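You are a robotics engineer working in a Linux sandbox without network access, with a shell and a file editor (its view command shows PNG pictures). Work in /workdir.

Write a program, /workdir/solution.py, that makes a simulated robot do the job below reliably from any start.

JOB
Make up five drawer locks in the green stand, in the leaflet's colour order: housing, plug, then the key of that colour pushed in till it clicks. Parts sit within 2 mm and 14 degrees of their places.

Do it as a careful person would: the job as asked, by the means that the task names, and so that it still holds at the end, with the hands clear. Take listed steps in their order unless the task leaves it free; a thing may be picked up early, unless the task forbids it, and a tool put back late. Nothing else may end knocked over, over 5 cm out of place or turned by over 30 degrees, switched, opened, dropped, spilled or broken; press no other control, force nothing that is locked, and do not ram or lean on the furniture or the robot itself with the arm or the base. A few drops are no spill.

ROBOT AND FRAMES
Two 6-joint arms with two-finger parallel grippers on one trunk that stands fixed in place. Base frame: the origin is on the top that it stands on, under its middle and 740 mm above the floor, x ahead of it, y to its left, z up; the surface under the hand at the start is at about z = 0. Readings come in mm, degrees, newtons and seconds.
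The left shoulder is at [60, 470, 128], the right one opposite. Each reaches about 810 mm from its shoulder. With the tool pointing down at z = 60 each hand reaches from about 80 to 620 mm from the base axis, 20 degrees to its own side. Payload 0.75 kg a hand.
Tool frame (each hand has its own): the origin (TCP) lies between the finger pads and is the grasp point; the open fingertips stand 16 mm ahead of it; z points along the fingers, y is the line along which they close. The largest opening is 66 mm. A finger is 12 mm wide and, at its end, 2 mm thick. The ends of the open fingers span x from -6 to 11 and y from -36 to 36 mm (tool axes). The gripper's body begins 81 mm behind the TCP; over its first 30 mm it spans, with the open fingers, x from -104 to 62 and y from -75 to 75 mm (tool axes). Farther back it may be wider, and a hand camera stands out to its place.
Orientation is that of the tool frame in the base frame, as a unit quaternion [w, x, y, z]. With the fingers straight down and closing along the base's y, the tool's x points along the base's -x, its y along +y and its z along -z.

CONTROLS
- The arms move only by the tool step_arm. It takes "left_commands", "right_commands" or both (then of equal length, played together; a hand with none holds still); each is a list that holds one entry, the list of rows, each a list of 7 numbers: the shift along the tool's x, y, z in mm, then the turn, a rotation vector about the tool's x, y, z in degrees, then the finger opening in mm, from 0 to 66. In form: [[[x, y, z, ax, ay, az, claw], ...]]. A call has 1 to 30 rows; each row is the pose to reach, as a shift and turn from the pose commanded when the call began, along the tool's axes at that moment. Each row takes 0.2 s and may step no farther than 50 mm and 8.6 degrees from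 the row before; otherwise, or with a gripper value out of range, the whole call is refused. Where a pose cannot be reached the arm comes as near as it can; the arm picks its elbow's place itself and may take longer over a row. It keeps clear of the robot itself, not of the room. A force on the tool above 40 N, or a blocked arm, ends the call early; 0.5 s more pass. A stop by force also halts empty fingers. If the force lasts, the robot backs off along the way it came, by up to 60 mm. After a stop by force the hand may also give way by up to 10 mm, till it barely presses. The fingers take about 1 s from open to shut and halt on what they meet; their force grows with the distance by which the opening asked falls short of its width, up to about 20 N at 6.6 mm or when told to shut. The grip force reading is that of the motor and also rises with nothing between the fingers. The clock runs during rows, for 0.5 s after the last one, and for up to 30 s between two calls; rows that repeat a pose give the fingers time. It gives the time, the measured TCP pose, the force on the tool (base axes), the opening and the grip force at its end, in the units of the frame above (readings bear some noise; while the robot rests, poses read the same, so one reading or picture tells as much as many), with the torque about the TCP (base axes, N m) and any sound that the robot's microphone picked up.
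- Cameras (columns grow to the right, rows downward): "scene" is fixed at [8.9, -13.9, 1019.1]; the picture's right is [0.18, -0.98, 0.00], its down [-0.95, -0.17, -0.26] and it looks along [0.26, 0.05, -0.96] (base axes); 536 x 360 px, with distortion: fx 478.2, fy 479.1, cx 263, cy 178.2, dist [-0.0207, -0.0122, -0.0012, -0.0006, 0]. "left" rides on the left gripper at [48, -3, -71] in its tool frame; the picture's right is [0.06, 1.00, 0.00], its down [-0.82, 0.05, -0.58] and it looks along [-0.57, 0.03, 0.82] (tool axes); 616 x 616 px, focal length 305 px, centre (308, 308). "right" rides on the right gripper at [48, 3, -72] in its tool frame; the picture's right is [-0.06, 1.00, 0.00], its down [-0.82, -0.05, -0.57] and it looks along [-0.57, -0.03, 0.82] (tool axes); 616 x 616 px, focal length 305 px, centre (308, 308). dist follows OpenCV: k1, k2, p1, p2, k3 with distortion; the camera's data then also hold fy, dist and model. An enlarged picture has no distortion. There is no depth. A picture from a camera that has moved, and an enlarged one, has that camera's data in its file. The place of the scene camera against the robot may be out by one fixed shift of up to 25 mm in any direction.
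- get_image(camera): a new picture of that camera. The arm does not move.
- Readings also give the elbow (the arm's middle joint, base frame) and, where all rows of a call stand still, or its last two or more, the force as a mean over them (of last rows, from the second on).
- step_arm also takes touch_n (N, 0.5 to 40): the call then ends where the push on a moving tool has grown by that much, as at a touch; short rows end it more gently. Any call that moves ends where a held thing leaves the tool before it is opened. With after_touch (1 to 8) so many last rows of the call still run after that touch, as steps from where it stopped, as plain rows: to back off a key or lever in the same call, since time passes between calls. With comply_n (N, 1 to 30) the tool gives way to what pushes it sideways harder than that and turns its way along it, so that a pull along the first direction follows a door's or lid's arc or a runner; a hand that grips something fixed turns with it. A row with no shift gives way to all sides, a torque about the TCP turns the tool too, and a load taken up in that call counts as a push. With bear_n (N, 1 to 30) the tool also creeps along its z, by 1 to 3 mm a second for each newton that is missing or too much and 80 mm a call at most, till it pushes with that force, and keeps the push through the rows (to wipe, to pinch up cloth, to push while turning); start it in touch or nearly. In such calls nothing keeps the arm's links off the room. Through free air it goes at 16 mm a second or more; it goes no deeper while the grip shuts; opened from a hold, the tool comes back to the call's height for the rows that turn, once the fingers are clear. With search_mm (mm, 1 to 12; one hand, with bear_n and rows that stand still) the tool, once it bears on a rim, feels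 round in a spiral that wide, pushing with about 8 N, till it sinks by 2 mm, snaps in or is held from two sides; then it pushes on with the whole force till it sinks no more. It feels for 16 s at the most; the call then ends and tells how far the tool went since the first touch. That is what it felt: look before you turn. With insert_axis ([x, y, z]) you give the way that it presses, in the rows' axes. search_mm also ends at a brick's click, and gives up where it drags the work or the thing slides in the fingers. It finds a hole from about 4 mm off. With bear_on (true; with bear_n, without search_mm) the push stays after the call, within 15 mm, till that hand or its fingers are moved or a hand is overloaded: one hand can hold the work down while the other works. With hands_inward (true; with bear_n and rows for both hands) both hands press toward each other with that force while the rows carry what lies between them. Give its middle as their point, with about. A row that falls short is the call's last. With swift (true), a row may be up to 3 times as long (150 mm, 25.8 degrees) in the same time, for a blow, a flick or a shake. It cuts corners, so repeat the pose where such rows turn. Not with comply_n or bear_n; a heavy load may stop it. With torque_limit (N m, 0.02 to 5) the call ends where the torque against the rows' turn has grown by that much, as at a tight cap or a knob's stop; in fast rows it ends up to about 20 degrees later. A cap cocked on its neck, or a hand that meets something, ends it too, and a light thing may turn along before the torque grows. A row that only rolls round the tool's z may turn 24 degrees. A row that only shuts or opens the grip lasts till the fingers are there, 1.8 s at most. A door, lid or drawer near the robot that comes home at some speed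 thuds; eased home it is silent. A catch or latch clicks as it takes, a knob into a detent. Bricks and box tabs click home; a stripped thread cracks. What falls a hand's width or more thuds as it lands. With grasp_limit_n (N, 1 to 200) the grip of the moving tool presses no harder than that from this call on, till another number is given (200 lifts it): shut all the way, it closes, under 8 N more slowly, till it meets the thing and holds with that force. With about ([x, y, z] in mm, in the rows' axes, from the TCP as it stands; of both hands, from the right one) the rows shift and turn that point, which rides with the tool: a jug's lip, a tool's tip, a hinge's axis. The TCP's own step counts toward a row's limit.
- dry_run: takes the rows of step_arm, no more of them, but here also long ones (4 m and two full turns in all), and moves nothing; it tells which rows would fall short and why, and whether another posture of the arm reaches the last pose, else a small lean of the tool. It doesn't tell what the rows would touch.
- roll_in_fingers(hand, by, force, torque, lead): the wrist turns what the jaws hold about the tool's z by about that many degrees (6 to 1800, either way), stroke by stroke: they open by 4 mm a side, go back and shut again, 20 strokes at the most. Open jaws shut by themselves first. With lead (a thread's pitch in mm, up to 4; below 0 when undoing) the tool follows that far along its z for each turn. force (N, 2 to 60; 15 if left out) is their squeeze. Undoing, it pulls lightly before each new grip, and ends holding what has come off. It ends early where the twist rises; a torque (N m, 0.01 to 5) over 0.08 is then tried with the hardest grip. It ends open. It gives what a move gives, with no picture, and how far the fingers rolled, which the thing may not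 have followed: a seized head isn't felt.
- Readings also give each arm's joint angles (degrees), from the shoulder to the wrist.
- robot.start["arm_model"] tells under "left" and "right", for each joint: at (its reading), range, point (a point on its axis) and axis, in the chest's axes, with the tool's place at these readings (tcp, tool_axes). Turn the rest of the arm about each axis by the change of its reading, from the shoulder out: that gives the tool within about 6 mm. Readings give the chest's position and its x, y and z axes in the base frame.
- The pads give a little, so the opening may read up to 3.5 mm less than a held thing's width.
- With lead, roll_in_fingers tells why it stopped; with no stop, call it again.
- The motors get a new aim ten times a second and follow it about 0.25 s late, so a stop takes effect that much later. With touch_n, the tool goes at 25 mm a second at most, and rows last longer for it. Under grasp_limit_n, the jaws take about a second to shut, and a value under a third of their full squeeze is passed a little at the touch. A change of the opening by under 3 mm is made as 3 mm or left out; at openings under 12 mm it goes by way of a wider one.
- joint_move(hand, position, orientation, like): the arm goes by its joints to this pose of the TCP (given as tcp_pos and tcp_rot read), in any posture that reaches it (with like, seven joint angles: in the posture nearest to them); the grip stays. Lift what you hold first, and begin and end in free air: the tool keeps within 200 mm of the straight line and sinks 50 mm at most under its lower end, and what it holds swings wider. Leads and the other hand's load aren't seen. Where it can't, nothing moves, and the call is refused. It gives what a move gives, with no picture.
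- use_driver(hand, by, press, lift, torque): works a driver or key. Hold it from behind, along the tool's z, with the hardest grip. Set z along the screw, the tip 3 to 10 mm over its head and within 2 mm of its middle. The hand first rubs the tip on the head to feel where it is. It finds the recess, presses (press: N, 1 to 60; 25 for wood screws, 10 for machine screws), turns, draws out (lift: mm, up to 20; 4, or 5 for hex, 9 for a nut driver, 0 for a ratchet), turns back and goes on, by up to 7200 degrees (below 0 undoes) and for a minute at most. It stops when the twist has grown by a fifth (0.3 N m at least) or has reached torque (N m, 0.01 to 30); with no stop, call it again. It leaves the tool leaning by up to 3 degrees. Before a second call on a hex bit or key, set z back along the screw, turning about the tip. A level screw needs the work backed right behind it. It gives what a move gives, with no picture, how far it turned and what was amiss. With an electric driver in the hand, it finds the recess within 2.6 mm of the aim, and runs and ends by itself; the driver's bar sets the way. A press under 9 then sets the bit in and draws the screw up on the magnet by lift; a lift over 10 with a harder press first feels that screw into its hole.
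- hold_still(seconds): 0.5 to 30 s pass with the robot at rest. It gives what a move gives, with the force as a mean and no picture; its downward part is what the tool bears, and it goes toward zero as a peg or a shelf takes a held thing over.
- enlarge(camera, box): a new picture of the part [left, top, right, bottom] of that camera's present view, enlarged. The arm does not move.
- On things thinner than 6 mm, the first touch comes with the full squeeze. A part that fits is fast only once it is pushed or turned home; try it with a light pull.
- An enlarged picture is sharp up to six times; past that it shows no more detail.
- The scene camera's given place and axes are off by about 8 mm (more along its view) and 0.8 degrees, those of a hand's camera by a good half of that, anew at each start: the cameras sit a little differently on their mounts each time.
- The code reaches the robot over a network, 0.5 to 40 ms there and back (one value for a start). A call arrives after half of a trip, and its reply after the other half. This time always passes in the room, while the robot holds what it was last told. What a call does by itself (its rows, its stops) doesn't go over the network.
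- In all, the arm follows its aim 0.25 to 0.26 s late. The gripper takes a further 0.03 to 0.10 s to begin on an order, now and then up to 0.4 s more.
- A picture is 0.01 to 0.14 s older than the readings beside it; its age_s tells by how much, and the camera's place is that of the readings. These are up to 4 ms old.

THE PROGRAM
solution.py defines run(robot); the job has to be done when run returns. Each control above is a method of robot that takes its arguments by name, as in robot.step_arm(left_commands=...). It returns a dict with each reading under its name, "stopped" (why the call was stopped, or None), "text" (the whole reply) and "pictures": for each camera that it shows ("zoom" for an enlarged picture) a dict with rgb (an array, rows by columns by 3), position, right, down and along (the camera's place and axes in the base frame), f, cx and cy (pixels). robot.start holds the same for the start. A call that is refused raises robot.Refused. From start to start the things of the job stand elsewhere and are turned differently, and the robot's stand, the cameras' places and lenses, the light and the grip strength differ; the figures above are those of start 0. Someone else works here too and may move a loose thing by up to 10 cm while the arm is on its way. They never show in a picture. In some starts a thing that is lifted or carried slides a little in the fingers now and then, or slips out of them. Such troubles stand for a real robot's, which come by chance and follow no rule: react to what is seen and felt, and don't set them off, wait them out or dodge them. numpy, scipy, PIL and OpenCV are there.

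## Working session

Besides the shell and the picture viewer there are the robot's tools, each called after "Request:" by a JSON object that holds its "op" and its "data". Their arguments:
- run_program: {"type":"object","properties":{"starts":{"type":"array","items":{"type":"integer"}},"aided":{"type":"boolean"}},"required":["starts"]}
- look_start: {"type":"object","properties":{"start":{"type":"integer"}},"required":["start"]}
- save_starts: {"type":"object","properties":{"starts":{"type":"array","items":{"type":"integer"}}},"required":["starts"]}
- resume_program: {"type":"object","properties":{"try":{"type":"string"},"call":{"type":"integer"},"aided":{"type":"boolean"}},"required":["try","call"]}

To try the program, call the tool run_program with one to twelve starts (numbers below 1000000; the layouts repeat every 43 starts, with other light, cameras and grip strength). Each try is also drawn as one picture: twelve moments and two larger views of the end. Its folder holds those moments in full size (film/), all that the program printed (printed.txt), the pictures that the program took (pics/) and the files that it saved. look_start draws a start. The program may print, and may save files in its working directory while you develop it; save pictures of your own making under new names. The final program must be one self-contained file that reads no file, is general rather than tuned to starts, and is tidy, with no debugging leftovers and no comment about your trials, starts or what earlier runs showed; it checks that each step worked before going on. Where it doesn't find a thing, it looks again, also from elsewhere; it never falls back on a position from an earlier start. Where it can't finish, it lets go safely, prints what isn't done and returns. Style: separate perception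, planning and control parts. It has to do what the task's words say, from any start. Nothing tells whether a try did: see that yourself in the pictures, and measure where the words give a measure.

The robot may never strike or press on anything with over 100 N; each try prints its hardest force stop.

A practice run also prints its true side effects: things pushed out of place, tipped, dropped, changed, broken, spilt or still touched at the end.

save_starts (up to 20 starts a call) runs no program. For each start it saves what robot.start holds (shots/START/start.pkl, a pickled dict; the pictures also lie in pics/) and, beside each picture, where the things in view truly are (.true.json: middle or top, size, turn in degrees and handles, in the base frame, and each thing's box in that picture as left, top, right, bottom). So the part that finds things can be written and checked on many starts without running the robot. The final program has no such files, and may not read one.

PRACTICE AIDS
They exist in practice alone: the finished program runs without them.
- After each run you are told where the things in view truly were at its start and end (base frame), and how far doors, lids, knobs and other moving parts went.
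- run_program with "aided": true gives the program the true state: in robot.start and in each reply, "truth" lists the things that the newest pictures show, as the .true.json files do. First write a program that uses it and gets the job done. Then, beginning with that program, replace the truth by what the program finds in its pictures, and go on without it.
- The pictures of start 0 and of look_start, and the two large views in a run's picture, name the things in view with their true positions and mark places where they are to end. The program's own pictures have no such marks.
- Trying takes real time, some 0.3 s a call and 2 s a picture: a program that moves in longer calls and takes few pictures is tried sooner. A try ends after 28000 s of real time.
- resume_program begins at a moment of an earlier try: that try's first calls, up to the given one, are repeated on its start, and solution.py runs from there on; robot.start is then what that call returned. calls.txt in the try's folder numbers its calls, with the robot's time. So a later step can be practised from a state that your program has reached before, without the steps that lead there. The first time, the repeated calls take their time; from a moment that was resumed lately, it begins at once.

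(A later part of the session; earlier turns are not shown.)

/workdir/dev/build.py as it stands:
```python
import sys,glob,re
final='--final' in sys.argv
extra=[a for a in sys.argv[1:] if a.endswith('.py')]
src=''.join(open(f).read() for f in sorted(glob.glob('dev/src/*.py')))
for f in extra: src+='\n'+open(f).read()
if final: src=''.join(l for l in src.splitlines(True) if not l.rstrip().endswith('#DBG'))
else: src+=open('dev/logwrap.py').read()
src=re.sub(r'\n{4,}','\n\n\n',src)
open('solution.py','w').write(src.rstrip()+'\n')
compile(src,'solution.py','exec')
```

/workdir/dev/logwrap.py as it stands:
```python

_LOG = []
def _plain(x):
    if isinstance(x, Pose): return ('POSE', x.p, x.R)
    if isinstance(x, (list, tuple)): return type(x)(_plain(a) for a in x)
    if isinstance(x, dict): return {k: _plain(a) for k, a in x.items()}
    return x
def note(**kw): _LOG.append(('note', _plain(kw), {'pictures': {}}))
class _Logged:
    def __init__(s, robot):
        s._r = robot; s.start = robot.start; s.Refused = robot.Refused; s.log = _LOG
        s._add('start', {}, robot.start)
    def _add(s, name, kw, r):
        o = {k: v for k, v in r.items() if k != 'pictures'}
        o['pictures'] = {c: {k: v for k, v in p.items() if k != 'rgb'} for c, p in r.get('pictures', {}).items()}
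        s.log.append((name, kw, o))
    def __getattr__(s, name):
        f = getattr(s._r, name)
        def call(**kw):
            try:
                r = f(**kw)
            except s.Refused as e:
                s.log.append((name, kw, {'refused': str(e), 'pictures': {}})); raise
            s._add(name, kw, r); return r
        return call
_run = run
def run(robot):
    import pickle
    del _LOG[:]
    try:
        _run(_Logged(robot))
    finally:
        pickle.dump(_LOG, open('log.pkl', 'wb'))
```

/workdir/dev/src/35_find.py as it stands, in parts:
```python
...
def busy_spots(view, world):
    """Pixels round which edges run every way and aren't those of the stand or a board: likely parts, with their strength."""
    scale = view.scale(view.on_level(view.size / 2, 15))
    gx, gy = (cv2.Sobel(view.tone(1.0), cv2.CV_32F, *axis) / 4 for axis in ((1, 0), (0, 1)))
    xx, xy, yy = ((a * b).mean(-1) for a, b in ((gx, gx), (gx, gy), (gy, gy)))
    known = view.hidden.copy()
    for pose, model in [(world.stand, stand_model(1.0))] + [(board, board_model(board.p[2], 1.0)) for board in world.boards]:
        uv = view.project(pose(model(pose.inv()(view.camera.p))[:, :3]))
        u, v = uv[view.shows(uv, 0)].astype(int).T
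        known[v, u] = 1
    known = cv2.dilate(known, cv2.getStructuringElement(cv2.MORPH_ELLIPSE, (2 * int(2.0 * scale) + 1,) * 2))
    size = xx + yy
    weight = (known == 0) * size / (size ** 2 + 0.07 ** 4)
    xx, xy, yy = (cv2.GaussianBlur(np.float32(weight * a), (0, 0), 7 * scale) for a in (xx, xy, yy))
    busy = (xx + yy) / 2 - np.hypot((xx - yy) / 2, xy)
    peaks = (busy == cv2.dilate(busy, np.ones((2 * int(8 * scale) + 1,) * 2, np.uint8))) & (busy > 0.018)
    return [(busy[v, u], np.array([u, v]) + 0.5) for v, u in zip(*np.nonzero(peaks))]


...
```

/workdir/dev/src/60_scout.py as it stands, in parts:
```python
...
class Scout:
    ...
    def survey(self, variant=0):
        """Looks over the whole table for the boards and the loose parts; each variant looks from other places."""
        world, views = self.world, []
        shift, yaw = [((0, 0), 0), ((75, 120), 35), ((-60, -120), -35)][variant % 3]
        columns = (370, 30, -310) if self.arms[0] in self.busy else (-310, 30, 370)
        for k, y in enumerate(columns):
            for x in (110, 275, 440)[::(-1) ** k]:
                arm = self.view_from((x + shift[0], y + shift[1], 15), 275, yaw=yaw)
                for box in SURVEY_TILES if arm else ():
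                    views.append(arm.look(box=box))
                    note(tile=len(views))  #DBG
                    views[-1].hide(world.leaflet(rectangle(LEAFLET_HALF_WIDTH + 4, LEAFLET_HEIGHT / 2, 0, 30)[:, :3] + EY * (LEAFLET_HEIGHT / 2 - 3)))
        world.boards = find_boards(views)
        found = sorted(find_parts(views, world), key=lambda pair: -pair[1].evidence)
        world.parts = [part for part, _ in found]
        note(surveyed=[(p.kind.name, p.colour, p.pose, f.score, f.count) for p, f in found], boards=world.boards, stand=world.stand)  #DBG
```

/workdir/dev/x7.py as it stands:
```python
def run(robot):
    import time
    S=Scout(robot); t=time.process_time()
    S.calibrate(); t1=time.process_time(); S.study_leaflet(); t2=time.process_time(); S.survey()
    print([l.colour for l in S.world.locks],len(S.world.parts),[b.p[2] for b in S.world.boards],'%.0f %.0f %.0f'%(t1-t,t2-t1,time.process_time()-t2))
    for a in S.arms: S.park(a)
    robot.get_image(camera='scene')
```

View /workdir/view/m1.png

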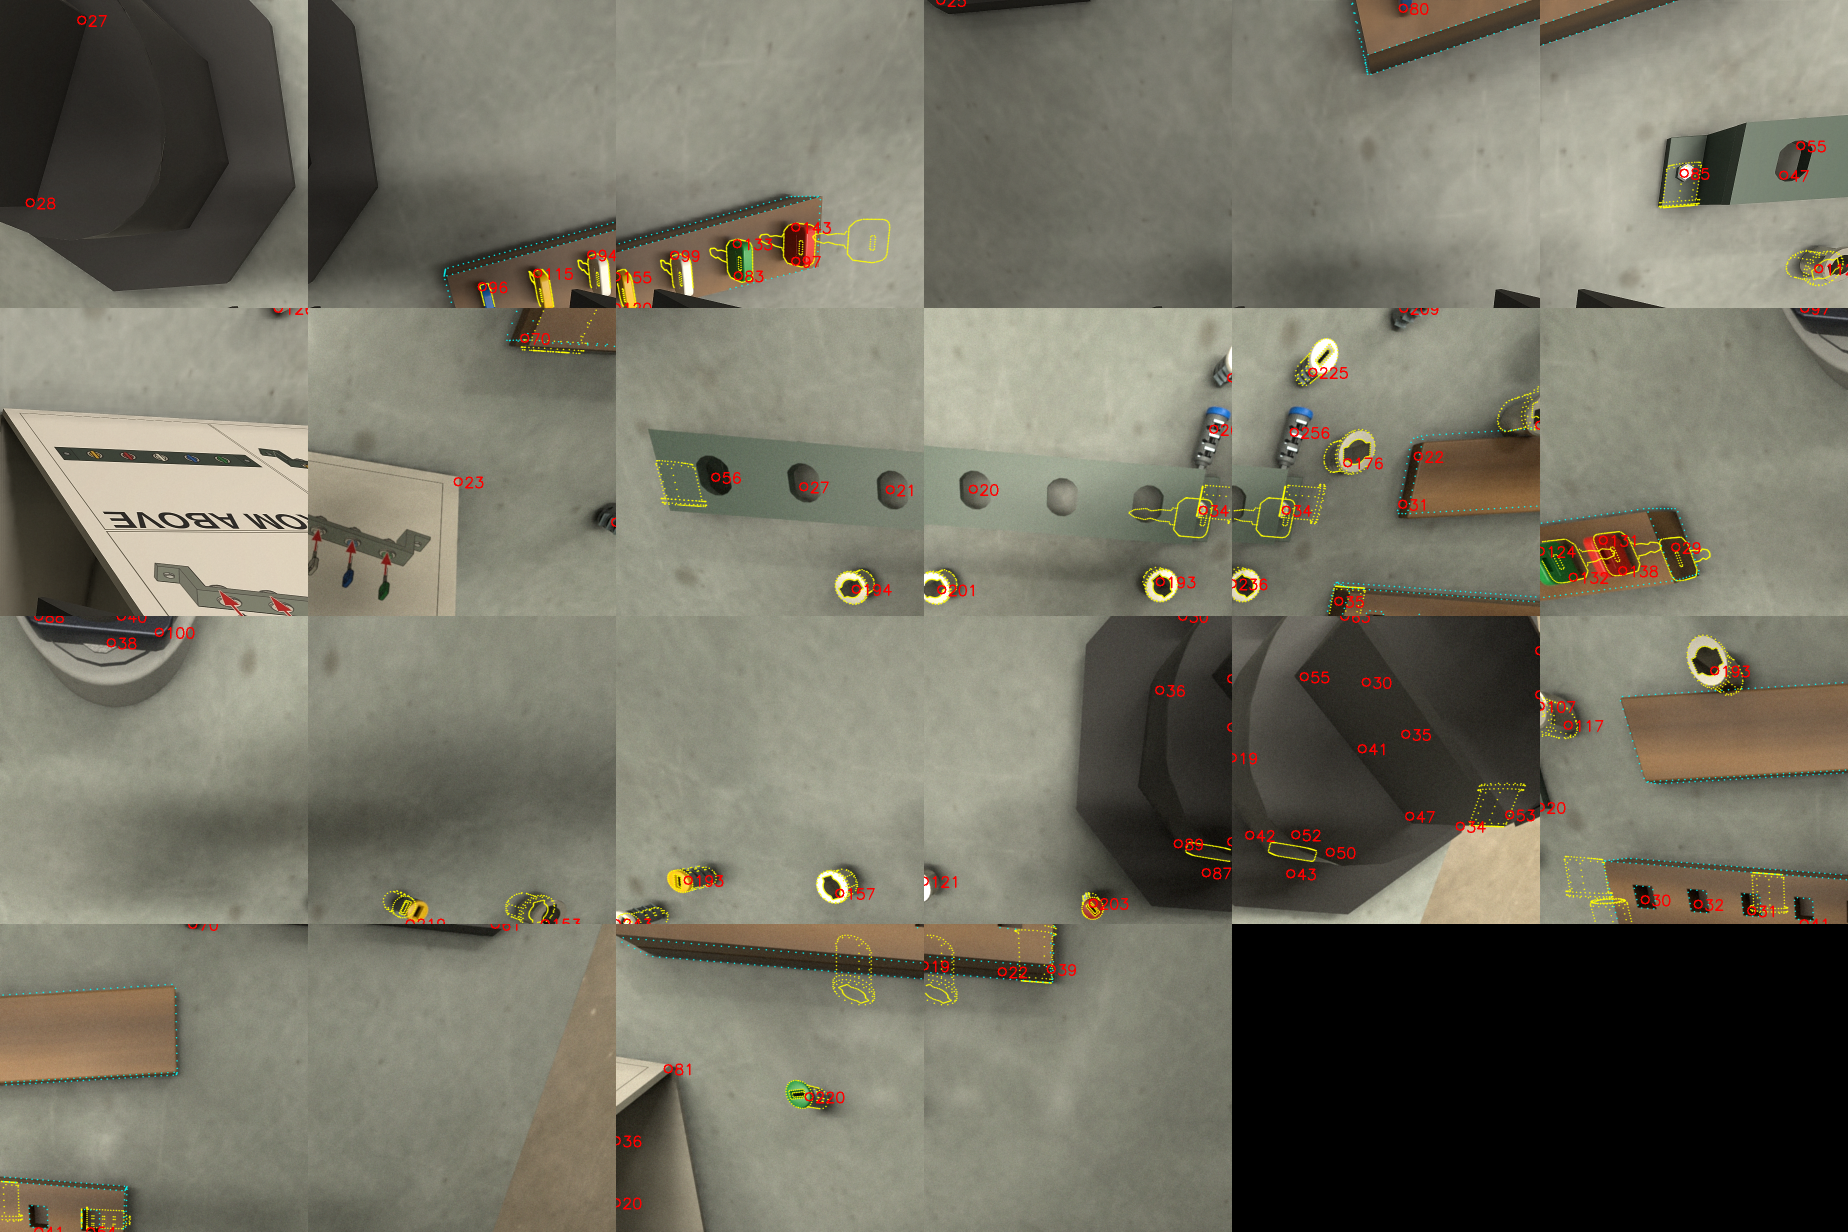

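```bash
cd /workdir; sed -i 's/for x in (110, 275, 440)/for x in (135, 285, 435)/; s/15), 275, yaw=yaw)/15), 290, yaw=yaw)/' dev/src/60_scout.py; sed -i 's/(busy > 0.018)/(busy > 0.06)/' dev/src/35_find.py; python3 dev/build.py dev/x7.py
```

```text
(no output)
```

Request:
{"op": "run_program", "data": {"starts": [2,5,6,8,10,23,24,31], "aided": true}}

```text
start 2: the program ran to its end; ended at 131 s after 77 calls; force stops 0; side effects: none; picture: runs/018_start2/film.png
truly, at the start (base frame, mm): drawer lock housing middle [223.0, 310.0, 12.0], turned -21.0 degrees; green-capped plug middle [186.0, 123.0, 17.0], turned 100.0 degrees; drawer lock housing middle [212.0, -7.0, 12.0], turned -33.0 degrees; blue-capped plug middle [415.0, 39.0, 17.0], turned 145.0 degrees; drawer lock housing middle [437.0, -10.0, 12.0], turned 26.0 degrees; white-capped plug middle [473.0, 210.0, 17.0], turned -8.0 degrees; drawer lock housing middle [248.0, 240.0, 24.0], turned 121.0 degrees; red-capped plug middle [371.0, 11.0, 17.0], turned -76.0 degrees; drawer lock housing middle [208.0, 74.0, 12.0], turned 24.0 degrees; yellow-capped plug middle [290.0, 115.0, 7.0], turned 7.0 degrees; green key middle [217.0, -220.0, 31.0], turned -67.0 degrees; white key middle [231.0, -253.0, 31.0], turned -67.0 degrees; red key middle [203.0, -187.0, 31.0], turned -67.0 degrees; yellow key middle [245.0, -286.0, 31.0], turned -67.0 degrees; shell board middle [253.0, 148.0, 6.0], turned -93.0 degrees; plug holder middle [385.0, 210.0, 12.0], turned -90.0 degrees
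truly, at the end (base frame, mm): drawer lock housing middle [223.0, 310.0, 12.0], turned -21.0 degrees; green-capped plug middle [186.0, 123.0, 17.0], turned 100.0 degrees; drawer lock housing middle [212.0, -7.0, 12.0], turned -33.0 degrees; blue-capped plug middle [415.0, 39.0, 17.0], turned 145.0 degrees; drawer lock housing middle [437.0, -10.0, 12.0], turned 26.0 degrees; white-capped plug middle [473.0, 210.0, 17.0], turned -8.0 degrees; drawer lock housing middle [248.0, 240.0, 24.0], turned 121.0 degrees; red-capped plug middle [371.0, 11.0, 17.0], turned -76.0 degrees; drawer lock housing middle [208.0, 74.0, 12.0], turned 24.0 degrees; yellow-capped plug middle [290.0, 115.0, 7.0], turned 7.0 degrees; green key middle [217.0, -220.0, 31.0], turned -67.0 degrees; blue key middle [259.0, -319.0, 31.0], turned -67.0 degrees; white key middle [231.0, -253.0, 31.0], turned -67.0 degrees; red key middle [203.0, -187.0, 31.0], turned -67.0 degrees; yellow key middle [245.0, -286.0, 31.0], turned -67.0 degrees; key holder middle [231.0, -253.0, 16.0], turned -67.0 degrees
['green', 'blue', 'white', 'red', 'yellow'] 20 [np.float64(12.0), np.float64(24.0), np.float64(32.0)] 16 1 38

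start 5: the program ran to its end; ended at 136 s after 85 calls; force stops 0; side effects: none; picture: runs/018_start5/film.png
truly, at the start (base frame, mm): drawer lock housing middle [107.0, 350.0, 12.0], turned 43.0 degrees; green-capped plug middle [88.0, 212.0, 17.0], turned 130.0 degrees; drawer lock housing middle [293.0, 412.0, 12.0], turned -126.0 degrees; blue-capped plug middle [64.0, 292.0, 17.0], turned 91.0 degrees; drawer lock housing middle [130.0, 146.0, 10.0], turned -177.0 degrees; white-capped plug middle [67.0, 32.0, 17.0], turned -14.0 degrees; drawer lock housing middle [178.0, 217.0, 12.0], turned -80.0 degrees; red-capped plug middle [267.0, -82.0, 17.0], turned -94.0 degrees; drawer lock housing middle [305.0, 158.0, 12.0], turned 132.0 degrees; yellow-capped plug middle [250.0, 28.0, 17.0], turned -39.0 degrees; green key middle [276.0, -262.0, 31.0], turned -76.0 degrees; blue key middle [303.0, -367.0, 31.0], turned -76.0 degrees; white key middle [285.0, -297.0, 31.0], turned -76.0 degrees; red key middle [267.0, -228.0, 31.0], turned -76.0 degrees; yellow key middle [294.0, -332.0, 31.0], turned -76.0 degrees; sealed carton middle [520.0, -496.0, 98.0], turned -91.0 degrees
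truly, at the end (base frame, mm): drawer lock housing middle [107.0, 350.0, 12.0], turned 43.0 degrees; green-capped plug middle [88.0, 212.0, 17.0], turned 130.0 degrees; drawer lock housing middle [293.0, 412.0, 12.0], turned -126.0 degrees; blue-capped plug middle [64.0, 292.0, 17.0], turned 91.0 degrees; drawer lock housing middle [130.0, 146.0, 10.0], turned -177.0 degrees; white-capped plug middle [67.0, 32.0, 17.0], turned -14.0 degrees; drawer lock housing middle [178.0, 217.0, 12.0], turned -80.0 degrees; red-capped plug middle [267.0, -82.0, 17.0], turned -94.0 degrees; drawer lock housing middle [305.0, 158.0, 12.0], turned 132.0 degrees; yellow-capped plug middle [250.0, 28.0, 17.0], turned -39.0 degrees; green key middle [276.0, -262.0, 31.0], turned -76.0 degrees; blue key middle [303.0, -367.0, 31.0], turned -76.0 degrees; white key middle [285.0, -297.0, 31.0], turned -76.0 degrees; red key middle [267.0, -228.0, 31.0], turned -76.0 degrees; yellow key middle [294.0, -332.0, 31.0], turned -76.0 degrees; sealed carton middle [520.0, -496.0, 98.0], turned -91.0 degrees
['green', 'blue', 'white', 'red', 'yellow'] 17 [np.float64(12.0), np.float64(24.0), np.float64(32.0)] 20 1 33

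start 6: the program ran to its end; ended at 138 s after 85 calls; force stops 0; side effects: none; picture: runs/018_start6/film.png
truly, at the start (base frame, mm): drawer lock housing middle [141.0, 222.0, 12.0], turned 135.0 degrees; green-capped plug middle [250.0, 423.0, 17.0], turned -89.0 degrees; drawer lock housing middle [282.0, 472.0, 12.0], turned -39.0 degrees; blue-capped plug middle [206.0, 163.0, 23.0], turned -42.0 degrees; drawer lock housing middle [248.0, 343.0, 10.0], turned -91.0 degrees; white-capped plug middle [132.0, 352.0, 7.0], turned -126.0 degrees; drawer lock housing middle [303.0, 0.0, 12.0], turned 73.0 degrees; red-capped plug middle [206.0, 443.0, 17.0], turned -173.0 degrees; drawer lock housing middle [312.0, -61.0, 12.0], turned 60.0 degrees; yellow-capped plug middle [278.0, 183.0, 17.0], turned -19.0 degrees; green key middle [262.0, -236.0, 31.0], turned -92.0 degrees; blue key middle [259.0, -344.0, 31.0], turned -92.0 degrees; white key middle [261.0, -272.0, 31.0], turned -92.0 degrees; red key middle [263.0, -200.0, 31.0], turned -92.0 degrees; yellow key middle [260.0, -308.0, 31.0], turned -92.0 degrees; leaflet middle [477.0, -81.0, 133.0], turned -86.0 degrees
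truly, at the end (base frame, mm): drawer lock housing middle [141.0, 222.0, 12.0], turned 135.0 degrees; green-capped plug middle [250.0, 423.0, 17.0], turned -89.0 degrees; drawer lock housing middle [282.0, 472.0, 12.0], turned -39.0 degrees; blue-capped plug middle [206.0, 163.0, 23.0], turned -42.0 degrees; drawer lock housing middle [248.0, 343.0, 10.0], turned -91.0 degrees; white-capped plug middle [132.0, 352.0, 7.0], turned -126.0 degrees; drawer lock housing middle [303.0, 0.0, 12.0], turned 73.0 degrees; red-capped plug middle [206.0, 443.0, 17.0], turned -173.0 degrees; drawer lock housing middle [312.0, -61.0, 12.0], turned 60.0 degrees; yellow-capped plug middle [278.0, 183.0, 17.0], turned -19.0 degrees; green key middle [262.0, -236.0, 31.0], turned -92.0 degrees; blue key middle [259.0, -344.0, 31.0], turned -92.0 degrees; white key middle [261.0, -272.0, 31.0], turned -92.0 degrees; red key middle [263.0, -200.0, 31.0], turned -92.0 degrees; yellow key middle [260.0, -308.0, 31.0], turned -92.0 degrees; plug holder middle [285.0, 310.0, 12.0], turned -90.0 degrees
['green', 'blue', 'white', 'red', 'yellow'] 19 [np.float64(12.0), np.float64(24.0), np.float64(32.0)] 19 1 41

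start 8: the program ran to its end; ended at 136 s after 81 calls; force stops 0; side effects: none; picture: runs/018_start8/film.png
truly, at the start (base frame, mm): drawer lock housing middle [210.0, 123.0, 12.0], turned 141.0 degrees; green-capped plug middle [361.0, 51.0, 17.0], turned -171.0 degrees; drawer lock housing middle [454.0, 334.0, 12.0], turned 119.0 degrees; blue-capped plug middle [265.0, -37.0, 7.0], turned -74.0 degrees; drawer lock housing middle [392.0, -4.0, 12.0], turned 36.0 degrees; white-capped plug middle [259.0, 23.0, 17.0], turned -95.0 degrees; drawer lock housing middle [276.0, -92.0, 12.0], turned -163.0 degrees; red-capped plug middle [225.0, -5.0, 17.0], turned 14.0 degrees; drawer lock housing middle [446.0, 38.0, 12.0], turned 28.0 degrees; yellow-capped plug middle [246.0, 372.0, 17.0], turned -131.0 degrees; green key middle [286.0, -338.0, 31.0], turned -75.0 degrees; blue key middle [313.0, -442.0, 31.0], turned -75.0 degrees; white key middle [295.0, -372.0, 31.0], turned -75.0 degrees; red key middle [277.0, -303.0, 31.0], turned -75.0 degrees; yellow key middle [304.0, -407.0, 31.0], turned -75.0 degrees; plug holder middle [385.0, 210.0, 12.0], turned -90.0 degrees
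truly, at the end (base frame, mm): drawer lock housing middle [210.0, 123.0, 12.0], turned 141.0 degrees; green-capped plug middle [361.0, 51.0, 17.0], turned -171.0 degrees; drawer lock housing middle [454.0, 334.0, 12.0], turned 119.0 degrees; blue-capped plug middle [265.0, -37.0, 7.0], turned -74.0 degrees; drawer lock housing middle [392.0, -4.0, 12.0], turned 36.0 degrees; white-capped plug middle [259.0, 23.0, 17.0], turned -95.0 degrees; drawer lock housing middle [276.0, -92.0, 12.0], turned -163.0 degrees; red-capped plug middle [225.0, -5.0, 17.0], turned 14.0 degrees; drawer lock housing middle [446.0, 38.0, 12.0], turned 28.0 degrees; yellow-capped plug middle [246.0, 372.0, 17.0], turned -131.0 degrees; green key middle [286.0, -338.0, 31.0], turned -75.0 degrees; blue key middle [313.0, -442.0, 31.0], turned -75.0 degrees; white key middle [295.0, -372.0, 31.0], turned -75.0 degrees; red key middle [277.0, -303.0, 31.0], turned -75.0 degrees; yellow key middle [304.0, -407.0, 31.0], turned -75.0 degrees; key holder middle [295.0, -372.0, 16.0], turned -75.0 degrees
['green', 'blue', 'white', 'red', 'yellow'] 27 [np.float64(12.0), np.float64(12.0), np.float64(32.0)] 18 1 54

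start 10: the program ran to its end; ended at 132 s after 79 calls; force stops 0; side effects: none; picture: runs/018_start10/film.png
truly, at the start (base frame, mm): drawer lock housing middle [440.0, 355.0, 12.0], turned 51.0 degrees; green-capped plug middle [431.0, 44.0, 17.0], turned -57.0 degrees; drawer lock housing middle [244.0, 105.0, 12.0], turned -148.0 degrees; blue-capped plug middle [389.0, 243.0, 17.0], turned 138.0 degrees; drawer lock housing middle [363.0, 190.0, 12.0], turned 109.0 degrees; white-capped plug middle [224.0, 309.0, 17.0], turned 116.0 degrees; drawer lock housing middle [273.0, 486.0, 12.0], turned 65.0 degrees; red-capped plug middle [343.0, 21.0, 17.0], turned 141.0 degrees; drawer lock housing middle [233.0, 470.0, 12.0], turned 90.0 degrees; yellow-capped plug middle [306.0, 390.0, 29.0], turned 126.0 degrees; green key middle [219.0, -196.0, 31.0], turned -76.0 degrees; blue key middle [245.0, -301.0, 31.0], turned -76.0 degrees; white key middle [228.0, -231.0, 31.0], turned -76.0 degrees; red key middle [210.0, -161.0, 31.0], turned -76.0 degrees; yellow key middle [236.0, -266.0, 31.0], turned -76.0 degrees; plug holder middle [385.0, 360.0, 12.0], turned -90.0 degrees
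truly, at the end (base frame, mm): drawer lock housing middle [440.0, 355.0, 12.0], turned 51.0 degrees; green-capped plug middle [431.0, 44.0, 17.0], turned -57.0 degrees; drawer lock housing middle [244.0, 105.0, 12.0], turned -148.0 degrees; blue-capped plug middle [389.0, 243.0, 17.0], turned 138.0 degrees; drawer lock housing middle [363.0, 190.0, 12.0], turned 109.0 degrees; white-capped plug middle [224.0, 309.0, 17.0], turned 116.0 degrees; drawer lock housing middle [273.0, 486.0, 12.0], turned 65.0 degrees; red-capped plug middle [343.0, 21.0, 17.0], turned 141.0 degrees; drawer lock housing middle [233.0, 470.0, 12.0], turned 90.0 degrees; yellow-capped plug middle [306.0, 390.0, 29.0], turned 126.0 degrees; green key middle [219.0, -196.0, 31.0], turned -76.0 degrees; blue key middle [245.0, -301.0, 31.0], turned -76.0 degrees; white key middle [228.0, -231.0, 31.0], turned -76.0 degrees; red key middle [210.0, -161.0, 31.0], turned -76.0 degrees; yellow key middle [236.0, -266.0, 31.0], turned -76.0 degrees; shell board middle [316.0, 357.0, 6.0], turned -87.0 degrees
['green', 'blue', 'white', 'red', 'yellow'] 18 [np.float64(12.0), np.float64(24.0), np.float64(32.0)] 17 1 32

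start 23: the program ran to its end; ended at 133 s after 81 calls; force stops 0; side effects: none; picture: runs/018_start23/film.png
truly, at the start (base frame, mm): drawer lock housing middle [371.0, -18.0, 12.0], turned -24.0 degrees; green-capped plug middle [380.0, 61.0, 17.0], turned -151.0 degrees; drawer lock housing middle [274.0, 79.0, 10.0], turned 83.0 degrees; blue-capped plug middle [220.0, 278.0, 17.0], turned -45.0 degrees; drawer lock housing middle [451.0, 20.0, 12.0], turned -36.0 degrees; white-capped plug middle [351.0, 351.0, 17.0], turned 177.0 degrees; drawer lock housing middle [212.0, -106.0, 12.0], turned 79.0 degrees; red-capped plug middle [289.0, 342.0, 17.0], turned 167.0 degrees; drawer lock housing middle [229.0, 72.0, 12.0], turned 92.0 degrees; yellow-capped plug middle [437.0, 180.0, 17.0], turned -161.0 degrees; green key middle [418.0, -253.0, 31.0], turned -107.0 degrees; blue key middle [386.0, -356.0, 31.0], turned -107.0 degrees; white key middle [408.0, -288.0, 31.0], turned -107.0 degrees; red key middle [429.0, -219.0, 31.0], turned -107.0 degrees; yellow key middle [397.0, -322.0, 31.0], turned -107.0 degrees; shell board middle [298.0, 185.0, 6.0], turned -94.0 degrees
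truly, at the end (base frame, mm): drawer lock housing middle [371.0, -18.0, 12.0], turned -24.0 degrees; green-capped plug middle [380.0, 61.0, 17.0], turned -151.0 degrees; drawer lock housing middle [274.0, 79.0, 10.0], turned 83.0 degrees; blue-capped plug middle [220.0, 278.0, 17.0], turned -45.0 degrees; drawer lock housing middle [451.0, 20.0, 12.0], turned -36.0 degrees; white-capped plug middle [351.0, 351.0, 17.0], turned 177.0 degrees; drawer lock housing middle [212.0, -106.0, 12.0], turned 79.0 degrees; red-capped plug middle [289.0, 342.0, 17.0], turned 167.0 degrees; drawer lock housing middle [229.0, 72.0, 12.0], turned 92.0 degrees; yellow-capped plug middle [437.0, 180.0, 17.0], turned -161.0 degrees; green key middle [418.0, -253.0, 31.0], turned -107.0 degrees; blue key middle [386.0, -356.0, 31.0], turned -107.0 degrees; white key middle [408.0, -288.0, 31.0], turned -107.0 degrees; red key middle [429.0, -219.0, 31.0], turned -107.0 degrees; yellow key middle [397.0, -322.0, 31.0], turned -107.0 degrees; key holder middle [408.0, -288.0, 16.0], turned -107.0 degrees
['green', 'blue', 'white', 'red', 'yellow'] 21 [np.float64(12.0), np.float64(12.0), np.float64(32.0)] 18 1 45

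start 24: the program ran to its end; ended at 135 s after 81 calls; force stops 0; side effects: none; picture: runs/018_start24/film.png
truly, at the start (base frame, mm): drawer lock housing middle [308.0, 327.0, 10.0], turned -13.0 degrees; green-capped plug middle [269.0, -133.0, 17.0], turned -20.0 degrees; drawer lock housing middle [233.0, 134.0, 12.0], turned 85.0 degrees; blue-capped plug middle [427.0, 103.0, 17.0], turned -105.0 degrees; drawer lock housing middle [195.0, 32.0, 12.0], turned -105.0 degrees; white-capped plug middle [319.0, 100.0, 17.0], turned 12.0 degrees; drawer lock housing middle [262.0, -7.0, 12.0], turned 118.0 degrees; red-capped plug middle [442.0, -35.0, 17.0], turned 161.0 degrees; drawer lock housing middle [420.0, -128.0, 12.0], turned 153.0 degrees; yellow-capped plug middle [401.0, 315.0, 17.0], turned -109.0 degrees; green key middle [386.0, -246.0, 31.0], turned -94.0 degrees; blue key middle [379.0, -354.0, 31.0], turned -94.0 degrees; white key middle [384.0, -282.0, 31.0], turned -94.0 degrees; red key middle [388.0, -210.0, 31.0], turned -94.0 degrees; yellow key middle [381.0, -318.0, 31.0], turned -94.0 degrees; plug holder middle [371.0, 263.0, 12.0], turned -87.0 degrees
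truly, at the end (base frame, mm): drawer lock housing middle [308.0, 327.0, 10.0], turned -13.0 degrees; green-capped plug middle [269.0, -133.0, 17.0], turned -20.0 degrees; drawer lock housing middle [233.0, 134.0, 12.0], turned 85.0 degrees; blue-capped plug middle [427.0, 103.0, 17.0], turned -105.0 degrees; drawer lock housing middle [195.0, 32.0, 12.0], turned -105.0 degrees; white-capped plug middle [319.0, 100.0, 17.0], turned 12.0 degrees; drawer lock housing middle [262.0, -7.0, 12.0], turned 118.0 degrees; red-capped plug middle [442.0, -35.0, 17.0], turned 161.0 degrees; drawer lock housing middle [420.0, -128.0, 12.0], turned 153.0 degrees; yellow-capped plug middle [401.0, 315.0, 17.0], turned -109.0 degrees; green key middle [386.0, -246.0, 31.0], turned -94.0 degrees; blue key middle [379.0, -354.0, 31.0], turned -94.0 degrees; white key middle [384.0, -282.0, 31.0], turned -94.0 degrees; red key middle [388.0, -210.0, 31.0], turned -94.0 degrees; yellow key middle [381.0, -318.0, 31.0], turned -94.0 degrees; key holder middle [384.0, -282.0, 16.0], turned -94.0 degrees
['green', 'blue', 'white', 'red', 'yellow'] 19 [np.float64(12.0), np.float64(24.0), np.float64(32.0)] 18 2 34

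start 31: the program ran to its end; ended at 137 s after 85 calls; force stops 0; side effects: none; picture: runs/018_start31/film.png
truly, at the start (base frame, mm): drawer lock housing middle [157.0, 182.0, 12.0], turned 104.0 degrees; green-capped plug middle [150.0, 371.0, 7.0], turned -174.0 degrees; drawer lock housing middle [248.0, 184.0, 12.0], turned -89.0 degrees; blue-capped plug middle [297.0, 205.0, 17.0], turned -64.0 degrees; drawer lock housing middle [124.0, 320.0, 12.0], turned 77.0 degrees; white-capped plug middle [201.0, 418.0, 7.0], turned -1.0 degrees; drawer lock housing middle [261.0, 437.0, 12.0], turned 6.0 degrees; red-capped plug middle [318.0, 95.0, 17.0], turned -94.0 degrees; drawer lock housing middle [368.0, 255.0, 12.0], turned -95.0 degrees; yellow-capped plug middle [103.0, 251.0, 17.0], turned -68.0 degrees; green key middle [141.0, -230.0, 31.0], turned -78.0 degrees; blue key middle [164.0, -336.0, 31.0], turned -78.0 degrees; white key middle [148.0, -266.0, 31.0], turned -78.0 degrees; red key middle [133.0, -195.0, 31.0], turned -78.0 degrees; yellow key middle [156.0, -301.0, 31.0], turned -78.0 degrees; sealed carton middle [570.0, -446.0, 98.0], turned -91.0 degrees
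truly, at the end (base frame, mm): drawer lock housing middle [157.0, 182.0, 12.0], turned 104.0 degrees; green-capped plug middle [150.0, 371.0, 7.0], turned -174.0 degrees; drawer lock housing middle [248.0, 184.0, 12.0], turned -89.0 degrees; blue-capped plug middle [297.0, 205.0, 17.0], turned -64.0 degrees; drawer lock housing middle [124.0, 320.0, 12.0], turned 77.0 degrees; white-capped plug middle [201.0, 418.0, 7.0], turned -1.0 degrees; drawer lock housing middle [261.0, 437.0, 12.0], turned 6.0 degrees; red-capped plug middle [318.0, 95.0, 17.0], turned -94.0 degrees; drawer lock housing middle [368.0, 255.0, 12.0], turned -95.0 degrees; yellow-capped plug middle [103.0, 251.0, 17.0], turned -68.0 degrees; green key middle [141.0, -230.0, 31.0], turned -78.0 degrees; white key middle [148.0, -266.0, 31.0], turned -78.0 degrees; red key middle [133.0, -195.0, 31.0], turned -78.0 degrees; yellow key middle [156.0, -301.0, 31.0], turned -78.0 degrees; plug holder middle [281.0, 309.0, 12.0], turned -85.0 degrees; shell board middle [185.0, 310.0, 6.0], turned -90.0 degrees
['green', 'blue', 'white', 'red', 'yellow'] 19 [np.float64(12.0), np.float64(24.0), np.float64(32.0)] 20 2 36
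```

```bash
cd /workdir; ls; ls dev dev/src; wc -l dev/src/*; cat dev/src/00_head.py dev/src/10_shapes.py
```

```text
dev
pics
runs
shots
solution.py
start0
view
dev:
an.py
base0.py
build.py
c_finger.py
c_key.py
c_key2.py
c_kin.py
c_leaf.py
c_parts.py
c_stand.py
cam.py
kin.py
lg.py
logwrap.py
mont.py
src
src_old
standobs.pkl
stands.pkl
t1.py
t10.py
t11.py
t12.py
t13.py
t14.py
t16.py
t17.py
t18.py
t19.py
t2.py
t20.py
t21.py
t3.py
t4.py
t5.py
t6.py
t7.py
t8.py
t9.py
tab.py
tools.py
x1.py
x2.py
x3.py
x4.py
x5.py
x6.py
x7.py
xc.py
xh.py

dev/src:
00_head.py
10_shapes.py
20_vision.py
25_models.py
27_kinds.py
30_calib.py
35_find.py
40_kin.py
45_plan.py
50_arm.py
60_scout.py
  131 dev/src/00_head.py
   60 dev/src/10_shapes.py
  276 dev/src/20_vision.py
  187 dev/src/25_models.py
  118 dev/src/27_kinds.py
  101 dev/src/30_calib.py
  186 dev/src/35_find.py
  100 dev/src/40_kin.py
  178 dev/src/45_plan.py
  137 dev/src/50_arm.py
  131 dev/src/60_scout.py
 1605 total
import numpy as np
import cv2
from scipy.optimize import linear_sum_assignment
from scipy.spatial.transform import Rotation

# ---------------------------------------------------------------- geometry

EX, EY, EZ = np.eye(3)
DOWN = np.diag([-1.0, 1.0, -1.0])


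def unit(v):
    v = np.asarray(v, float)
    return v / np.maximum(np.linalg.norm(v, axis=-1, keepdims=True), 1e-9)


def turn(vector):
    """Rotation matrices of rotation vectors in degrees."""
    vector = np.radians(np.asarray(vector, float))
    if vector.ndim == 1:
        return cv2.Rodrigues(vector)[0]
    return Rotation.from_rotvec(vector.reshape(-1, 3)).as_matrix().reshape(*vector.shape, 3)


def about(axis, angles):
    return turn(np.multiply.outer(angles, axis))


def angle_about(axis, a, b):
    """The turn round an axis, in degrees, that takes the direction a to b."""
    return np.degrees(np.arctan2(np.cross(a, b) @ axis, (a * b).sum(-1) - (a @ axis) * (b @ axis)))


def apply(matrix, vector):
    return (matrix @ vector[..., None])[..., 0]


def flipped(matrix):
    return np.swapaxes(matrix, -1, -2)


def turn_of(matrix):
    """Rotation vector, in degrees, of a rotation matrix."""
    return Rotation.from_matrix(matrix).as_rotvec(degrees=True)


def wrap(angle, period=360.0):
    return (angle + period / 2) % period - period / 2


class Pose:
    """A rigid frame, or an array of them: origin p and axes R (as columns)."""

    def __init__(self, p=(0, 0, 0), R=np.eye(3)):
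        self.p, self.R = np.array(p, float), np.array(R, float)
        if self.p.shape != self.R.shape[:-1]:
            self.p, self.R = self.p + 0 * self.R[..., 0], self.R + 0 * self.p[..., None]

    @staticmethod
    def join(poses):
        return Pose(np.vstack([pose.p.reshape(-1, 3) for pose in poses]), np.vstack([pose.R.reshape(-1, 3, 3) for pose in poses]))

    def __getitem__(self, index):
        return Pose(self.p[index], self.R[index])

    def __len__(self):
        return len(self.p)

    def __mul__(self, other):
        return Pose(self.p + apply(self.R, other.p), self.R @ other.R)

    def __call__(self, points):
        points = np.asarray(points, float)
        return points @ flipped(self.R) + (self.p if points.ndim == 1 else self.p[..., None, :])

    def inv(self):
        return Pose(-apply(flipped(self.R), self.p), flipped(self.R))

    def shifted(self, shift):
        return Pose(self.p + shift, self.R)

    def nudged(self, step):
        """Shifted by step[:3] and turned about its origin by step[3:], in the outer axes."""
        return Pose(self.p + step[:3], turn(step[3:]) @ self.R)

    def minus(self, other):
        return np.r_[self.p - other.p, turn_of(self.R @ other.R.T)]

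    @property
    def yaw(self):
        return np.degrees(np.arctan2(self.R[..., 1, 0], self.R[..., 0, 0]))


def upright(x, y, z, yaw=0.0):
    return Pose((x, y, z), about(EZ, yaw))


def orthonormal(matrix):
    u, _, vt = np.linalg.svd(matrix)
    return u @ vt



def slant(direction):
    """Degrees by which a direction departs from straight up."""
    return np.degrees(np.arccos(np.clip(direction[..., 2], -1, 1)))


def level_grid(xs, ys):
    return np.stack([*np.meshgrid(xs, ys), np.zeros((len(ys), len(xs)))], -1).reshape(-1, 3)


def square_grid(span, step):
    return level_grid(*[np.arange(-span, span + step / 2, step)] * 2)


class Solid:
    """An obstacle: a box with these half sides, whose outline round its z axis is widened by a radius."""

    def __init__(self, pose, half, radius=0.0):
        self.pose, self.half, self.radius = pose, np.array(half, float), radius
        self.corners = pose((self.half + [radius, radius, 0]) * [(x, y, z) for x in (1, -1) for y in (1, -1) for z in (1, -1)])

    def distance(self, points):
        out = np.abs((points - self.pose.p) @ self.pose.R) - self.half
        side = np.hypot(*np.maximum(out[:, :2], 0).T) + np.minimum(out[:, :2].max(1), 0) - self.radius
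        return np.hypot(np.maximum(side, 0), np.maximum(out[:, 2], 0)) + np.minimum(np.maximum(side, out[:, 2]), 0)


def block(pose, low, high):
    return Solid(pose * Pose(np.add(low, high) / 2), np.subtract(high, low) / 2)

# ---------------------------------------------------------------- the things of the job, in millimetres

COLOURS = ("red", "green", "blue", "yellow", "white")

# The stand's frame lies in the middle of its top, with x from hole 1 to hole 5.
STAND_TOP, STAND_HALF_LENGTH, STAND_HALF_WIDTH, STAND_PLATE = 44.0, 130.0, 20.0, 8.0
STAND_LEG, STAND_FOOT_END, STAND_FOOT = 12.0, 152.0, 5.0
HOLE_PITCH, HOLE_RADIUS, HOLE_FLAT = 50.0, 9.88, 8.73
HOLE_X = HOLE_PITCH * np.arange(-2, 3)
STAND_BOXES = [((-STAND_HALF_LENGTH, -STAND_HALF_WIDTH, -STAND_PLATE), (STAND_HALF_LENGTH, STAND_HALF_WIDTH, 0))] + [
    ((min(s * a, s * b), -STAND_HALF_WIDTH, -STAND_TOP), (max(s * a, s * b), STAND_HALF_WIDTH, top))
    for s in (-1, 1)
    for a, b, top in ((STAND_HALF_LENGTH - STAND_LEG, STAND_HALF_LENGTH, 0),
                      (STAND_HALF_LENGTH, STAND_FOOT_END, STAND_FOOT - STAND_TOP))]

# The shell board, the plug holder and the key holder; a board's frame lies in the middle of its top.
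BOARD_HALF_LENGTH, BOARD_HALF_WIDTH, BOARD_HEIGHTS, POCKET, POCKET_PITCH = 95.0, 22.0, (12.0, 24.0, 32.0), (6.2, 7.5), 36.0
KEY_HOLDER_TOP = 59.0

# The leaflet's frame lies in the middle of its lower edge, with y up its face; the bar is the stand as drawn from above.
LEAFLET_HALF_WIDTH, LEAFLET_HEIGHT, LEAFLET_LEAN = 210.0, 300.0, Pose((0, 0, 3), turn(60 * EX))
LEAFLET_BAR, LEAFLET_BAR_HALF, LEAFLET_SCALE = Pose((135.2, 63.9, 0)), (60.8, 7.9), 0.4

# A part's frame lies in the middle of its top, with z up its axis and y along its notches, keyway or bow.
FLANGE_RADIUS, FLANGE_THICK, FLANGE_CHAMFER = 11.38, 3.05, 0.83
HOUSING_RADIUS, HOUSING_FLAT, HOUSING_LENGTH = 9.65, 8.42, 24.0
BORE_RADIUS, NOTCH_HALF_WIDTH, NOTCH_END = 6.4, 3.62, 8.0
CAP_RADIUS, CAP_THICK, CAP_ROUNDING = 7.39, 3.55, 1.5
PLUG_RADIUS, PLUG_BODY_END, PLUG_LENGTH = 6.11, 28.3, 33.0
KEYWAY_MOUTH, KEYWAY, KEYWAY_CHAMFER = (2.28, 4.78), (1.15, 3.71), 1.4
WAFER_Z, WAFER_HALF_WIDTH, WAFER_END, WAFER_HALF_THICK = -7.43 - 3.54 * np.arange(6), 3.13, 7.46, 0.6
BOW_HALF_WIDTH, BOW_HALF_THICK, BOW_ROUNDING, BOW_CORNER = 12.0, 2.95, 1.0, 4.5
BOW_SIDE_END, BOW_NECK, BOW_END, KEY_SHOULDER, KEY_LENGTH = 17.8, 7.9, 22.6, 26.8, 56.0
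RING_SLOT = (4.15, 3.0, 6.0)
BLADE_HALF_THICK = 0.9
BLADE = [(5.22, -BOW_END), (5.22, -KEY_SHOULDER), (3.53, -KEY_SHOULDER), (3.53, -34.3), (2.3, -40.9), (3.48, -44.4), (2.28, -52.1)]

# A finger's corners as x, distance outward from its pad, z in the tool frame.
FINGER_CORNERS = np.array([(8.6, 0, 16), (8.6, 1.7, 16), (-1.2, 0, 15.4), (-1.2, 1.7, 15.4), (11.3, 9.7, 0), (-6.8, 9.7, 0),
                           (28, 4, -42), (28, 27, -42), (-25, 6, -48), (-25, 27, -48)])
FINGERTIP = np.array([3.7, 0.0, 16.0])
FINGER_ROOT = np.array([(x, y, z) for x, z in ((29, -44), (27, -58), (-25, -48), (18, -70), (-18, -70)) for y in (5, 28)])


def finger_points(corners, width, side):
    return (corners + [0, width / 2, 0]) * [1, side, 1]



def hand_spheres(opening):
    """Spheres that fill the gripper and the wrist, as rows of centre in the tool frame and radius."""
    z = np.array([-70, -57, -45, -35, -26, -18, -11, -5, 0, 4, 8, 12, 16.0])
    back, front, inner, outer = (np.interp(z, [-70, -45, 0, 16], side) for side in
                                 ([-18, -25, -6.8, -1.2], [18, 28, 11.3, 8.6], [5, 4, 0, 0], [28, 27, 9.7, 1.7]))
    fingers = [np.c_[x, side * (y + opening / 2), z, 0.08 * (16 - z)]
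               for x in (back, (back + front) / 2, front) for y in (inner, outer) for side in (1, -1)]
    rail = [(x, y, -86, 22) for x in (-14, 14) for y in np.linspace(-64, 64, 7)]
    body = [(54, 0, -79, 21), (38, 0, -98, 24), (-88, 0, -113, 33), (-58, 0, -113, 33), (0, 0, -125, 46), (0, 0, -165, 46), (0, 0, -200, 50)]
    return np.vstack([*fingers, rail, body])
```

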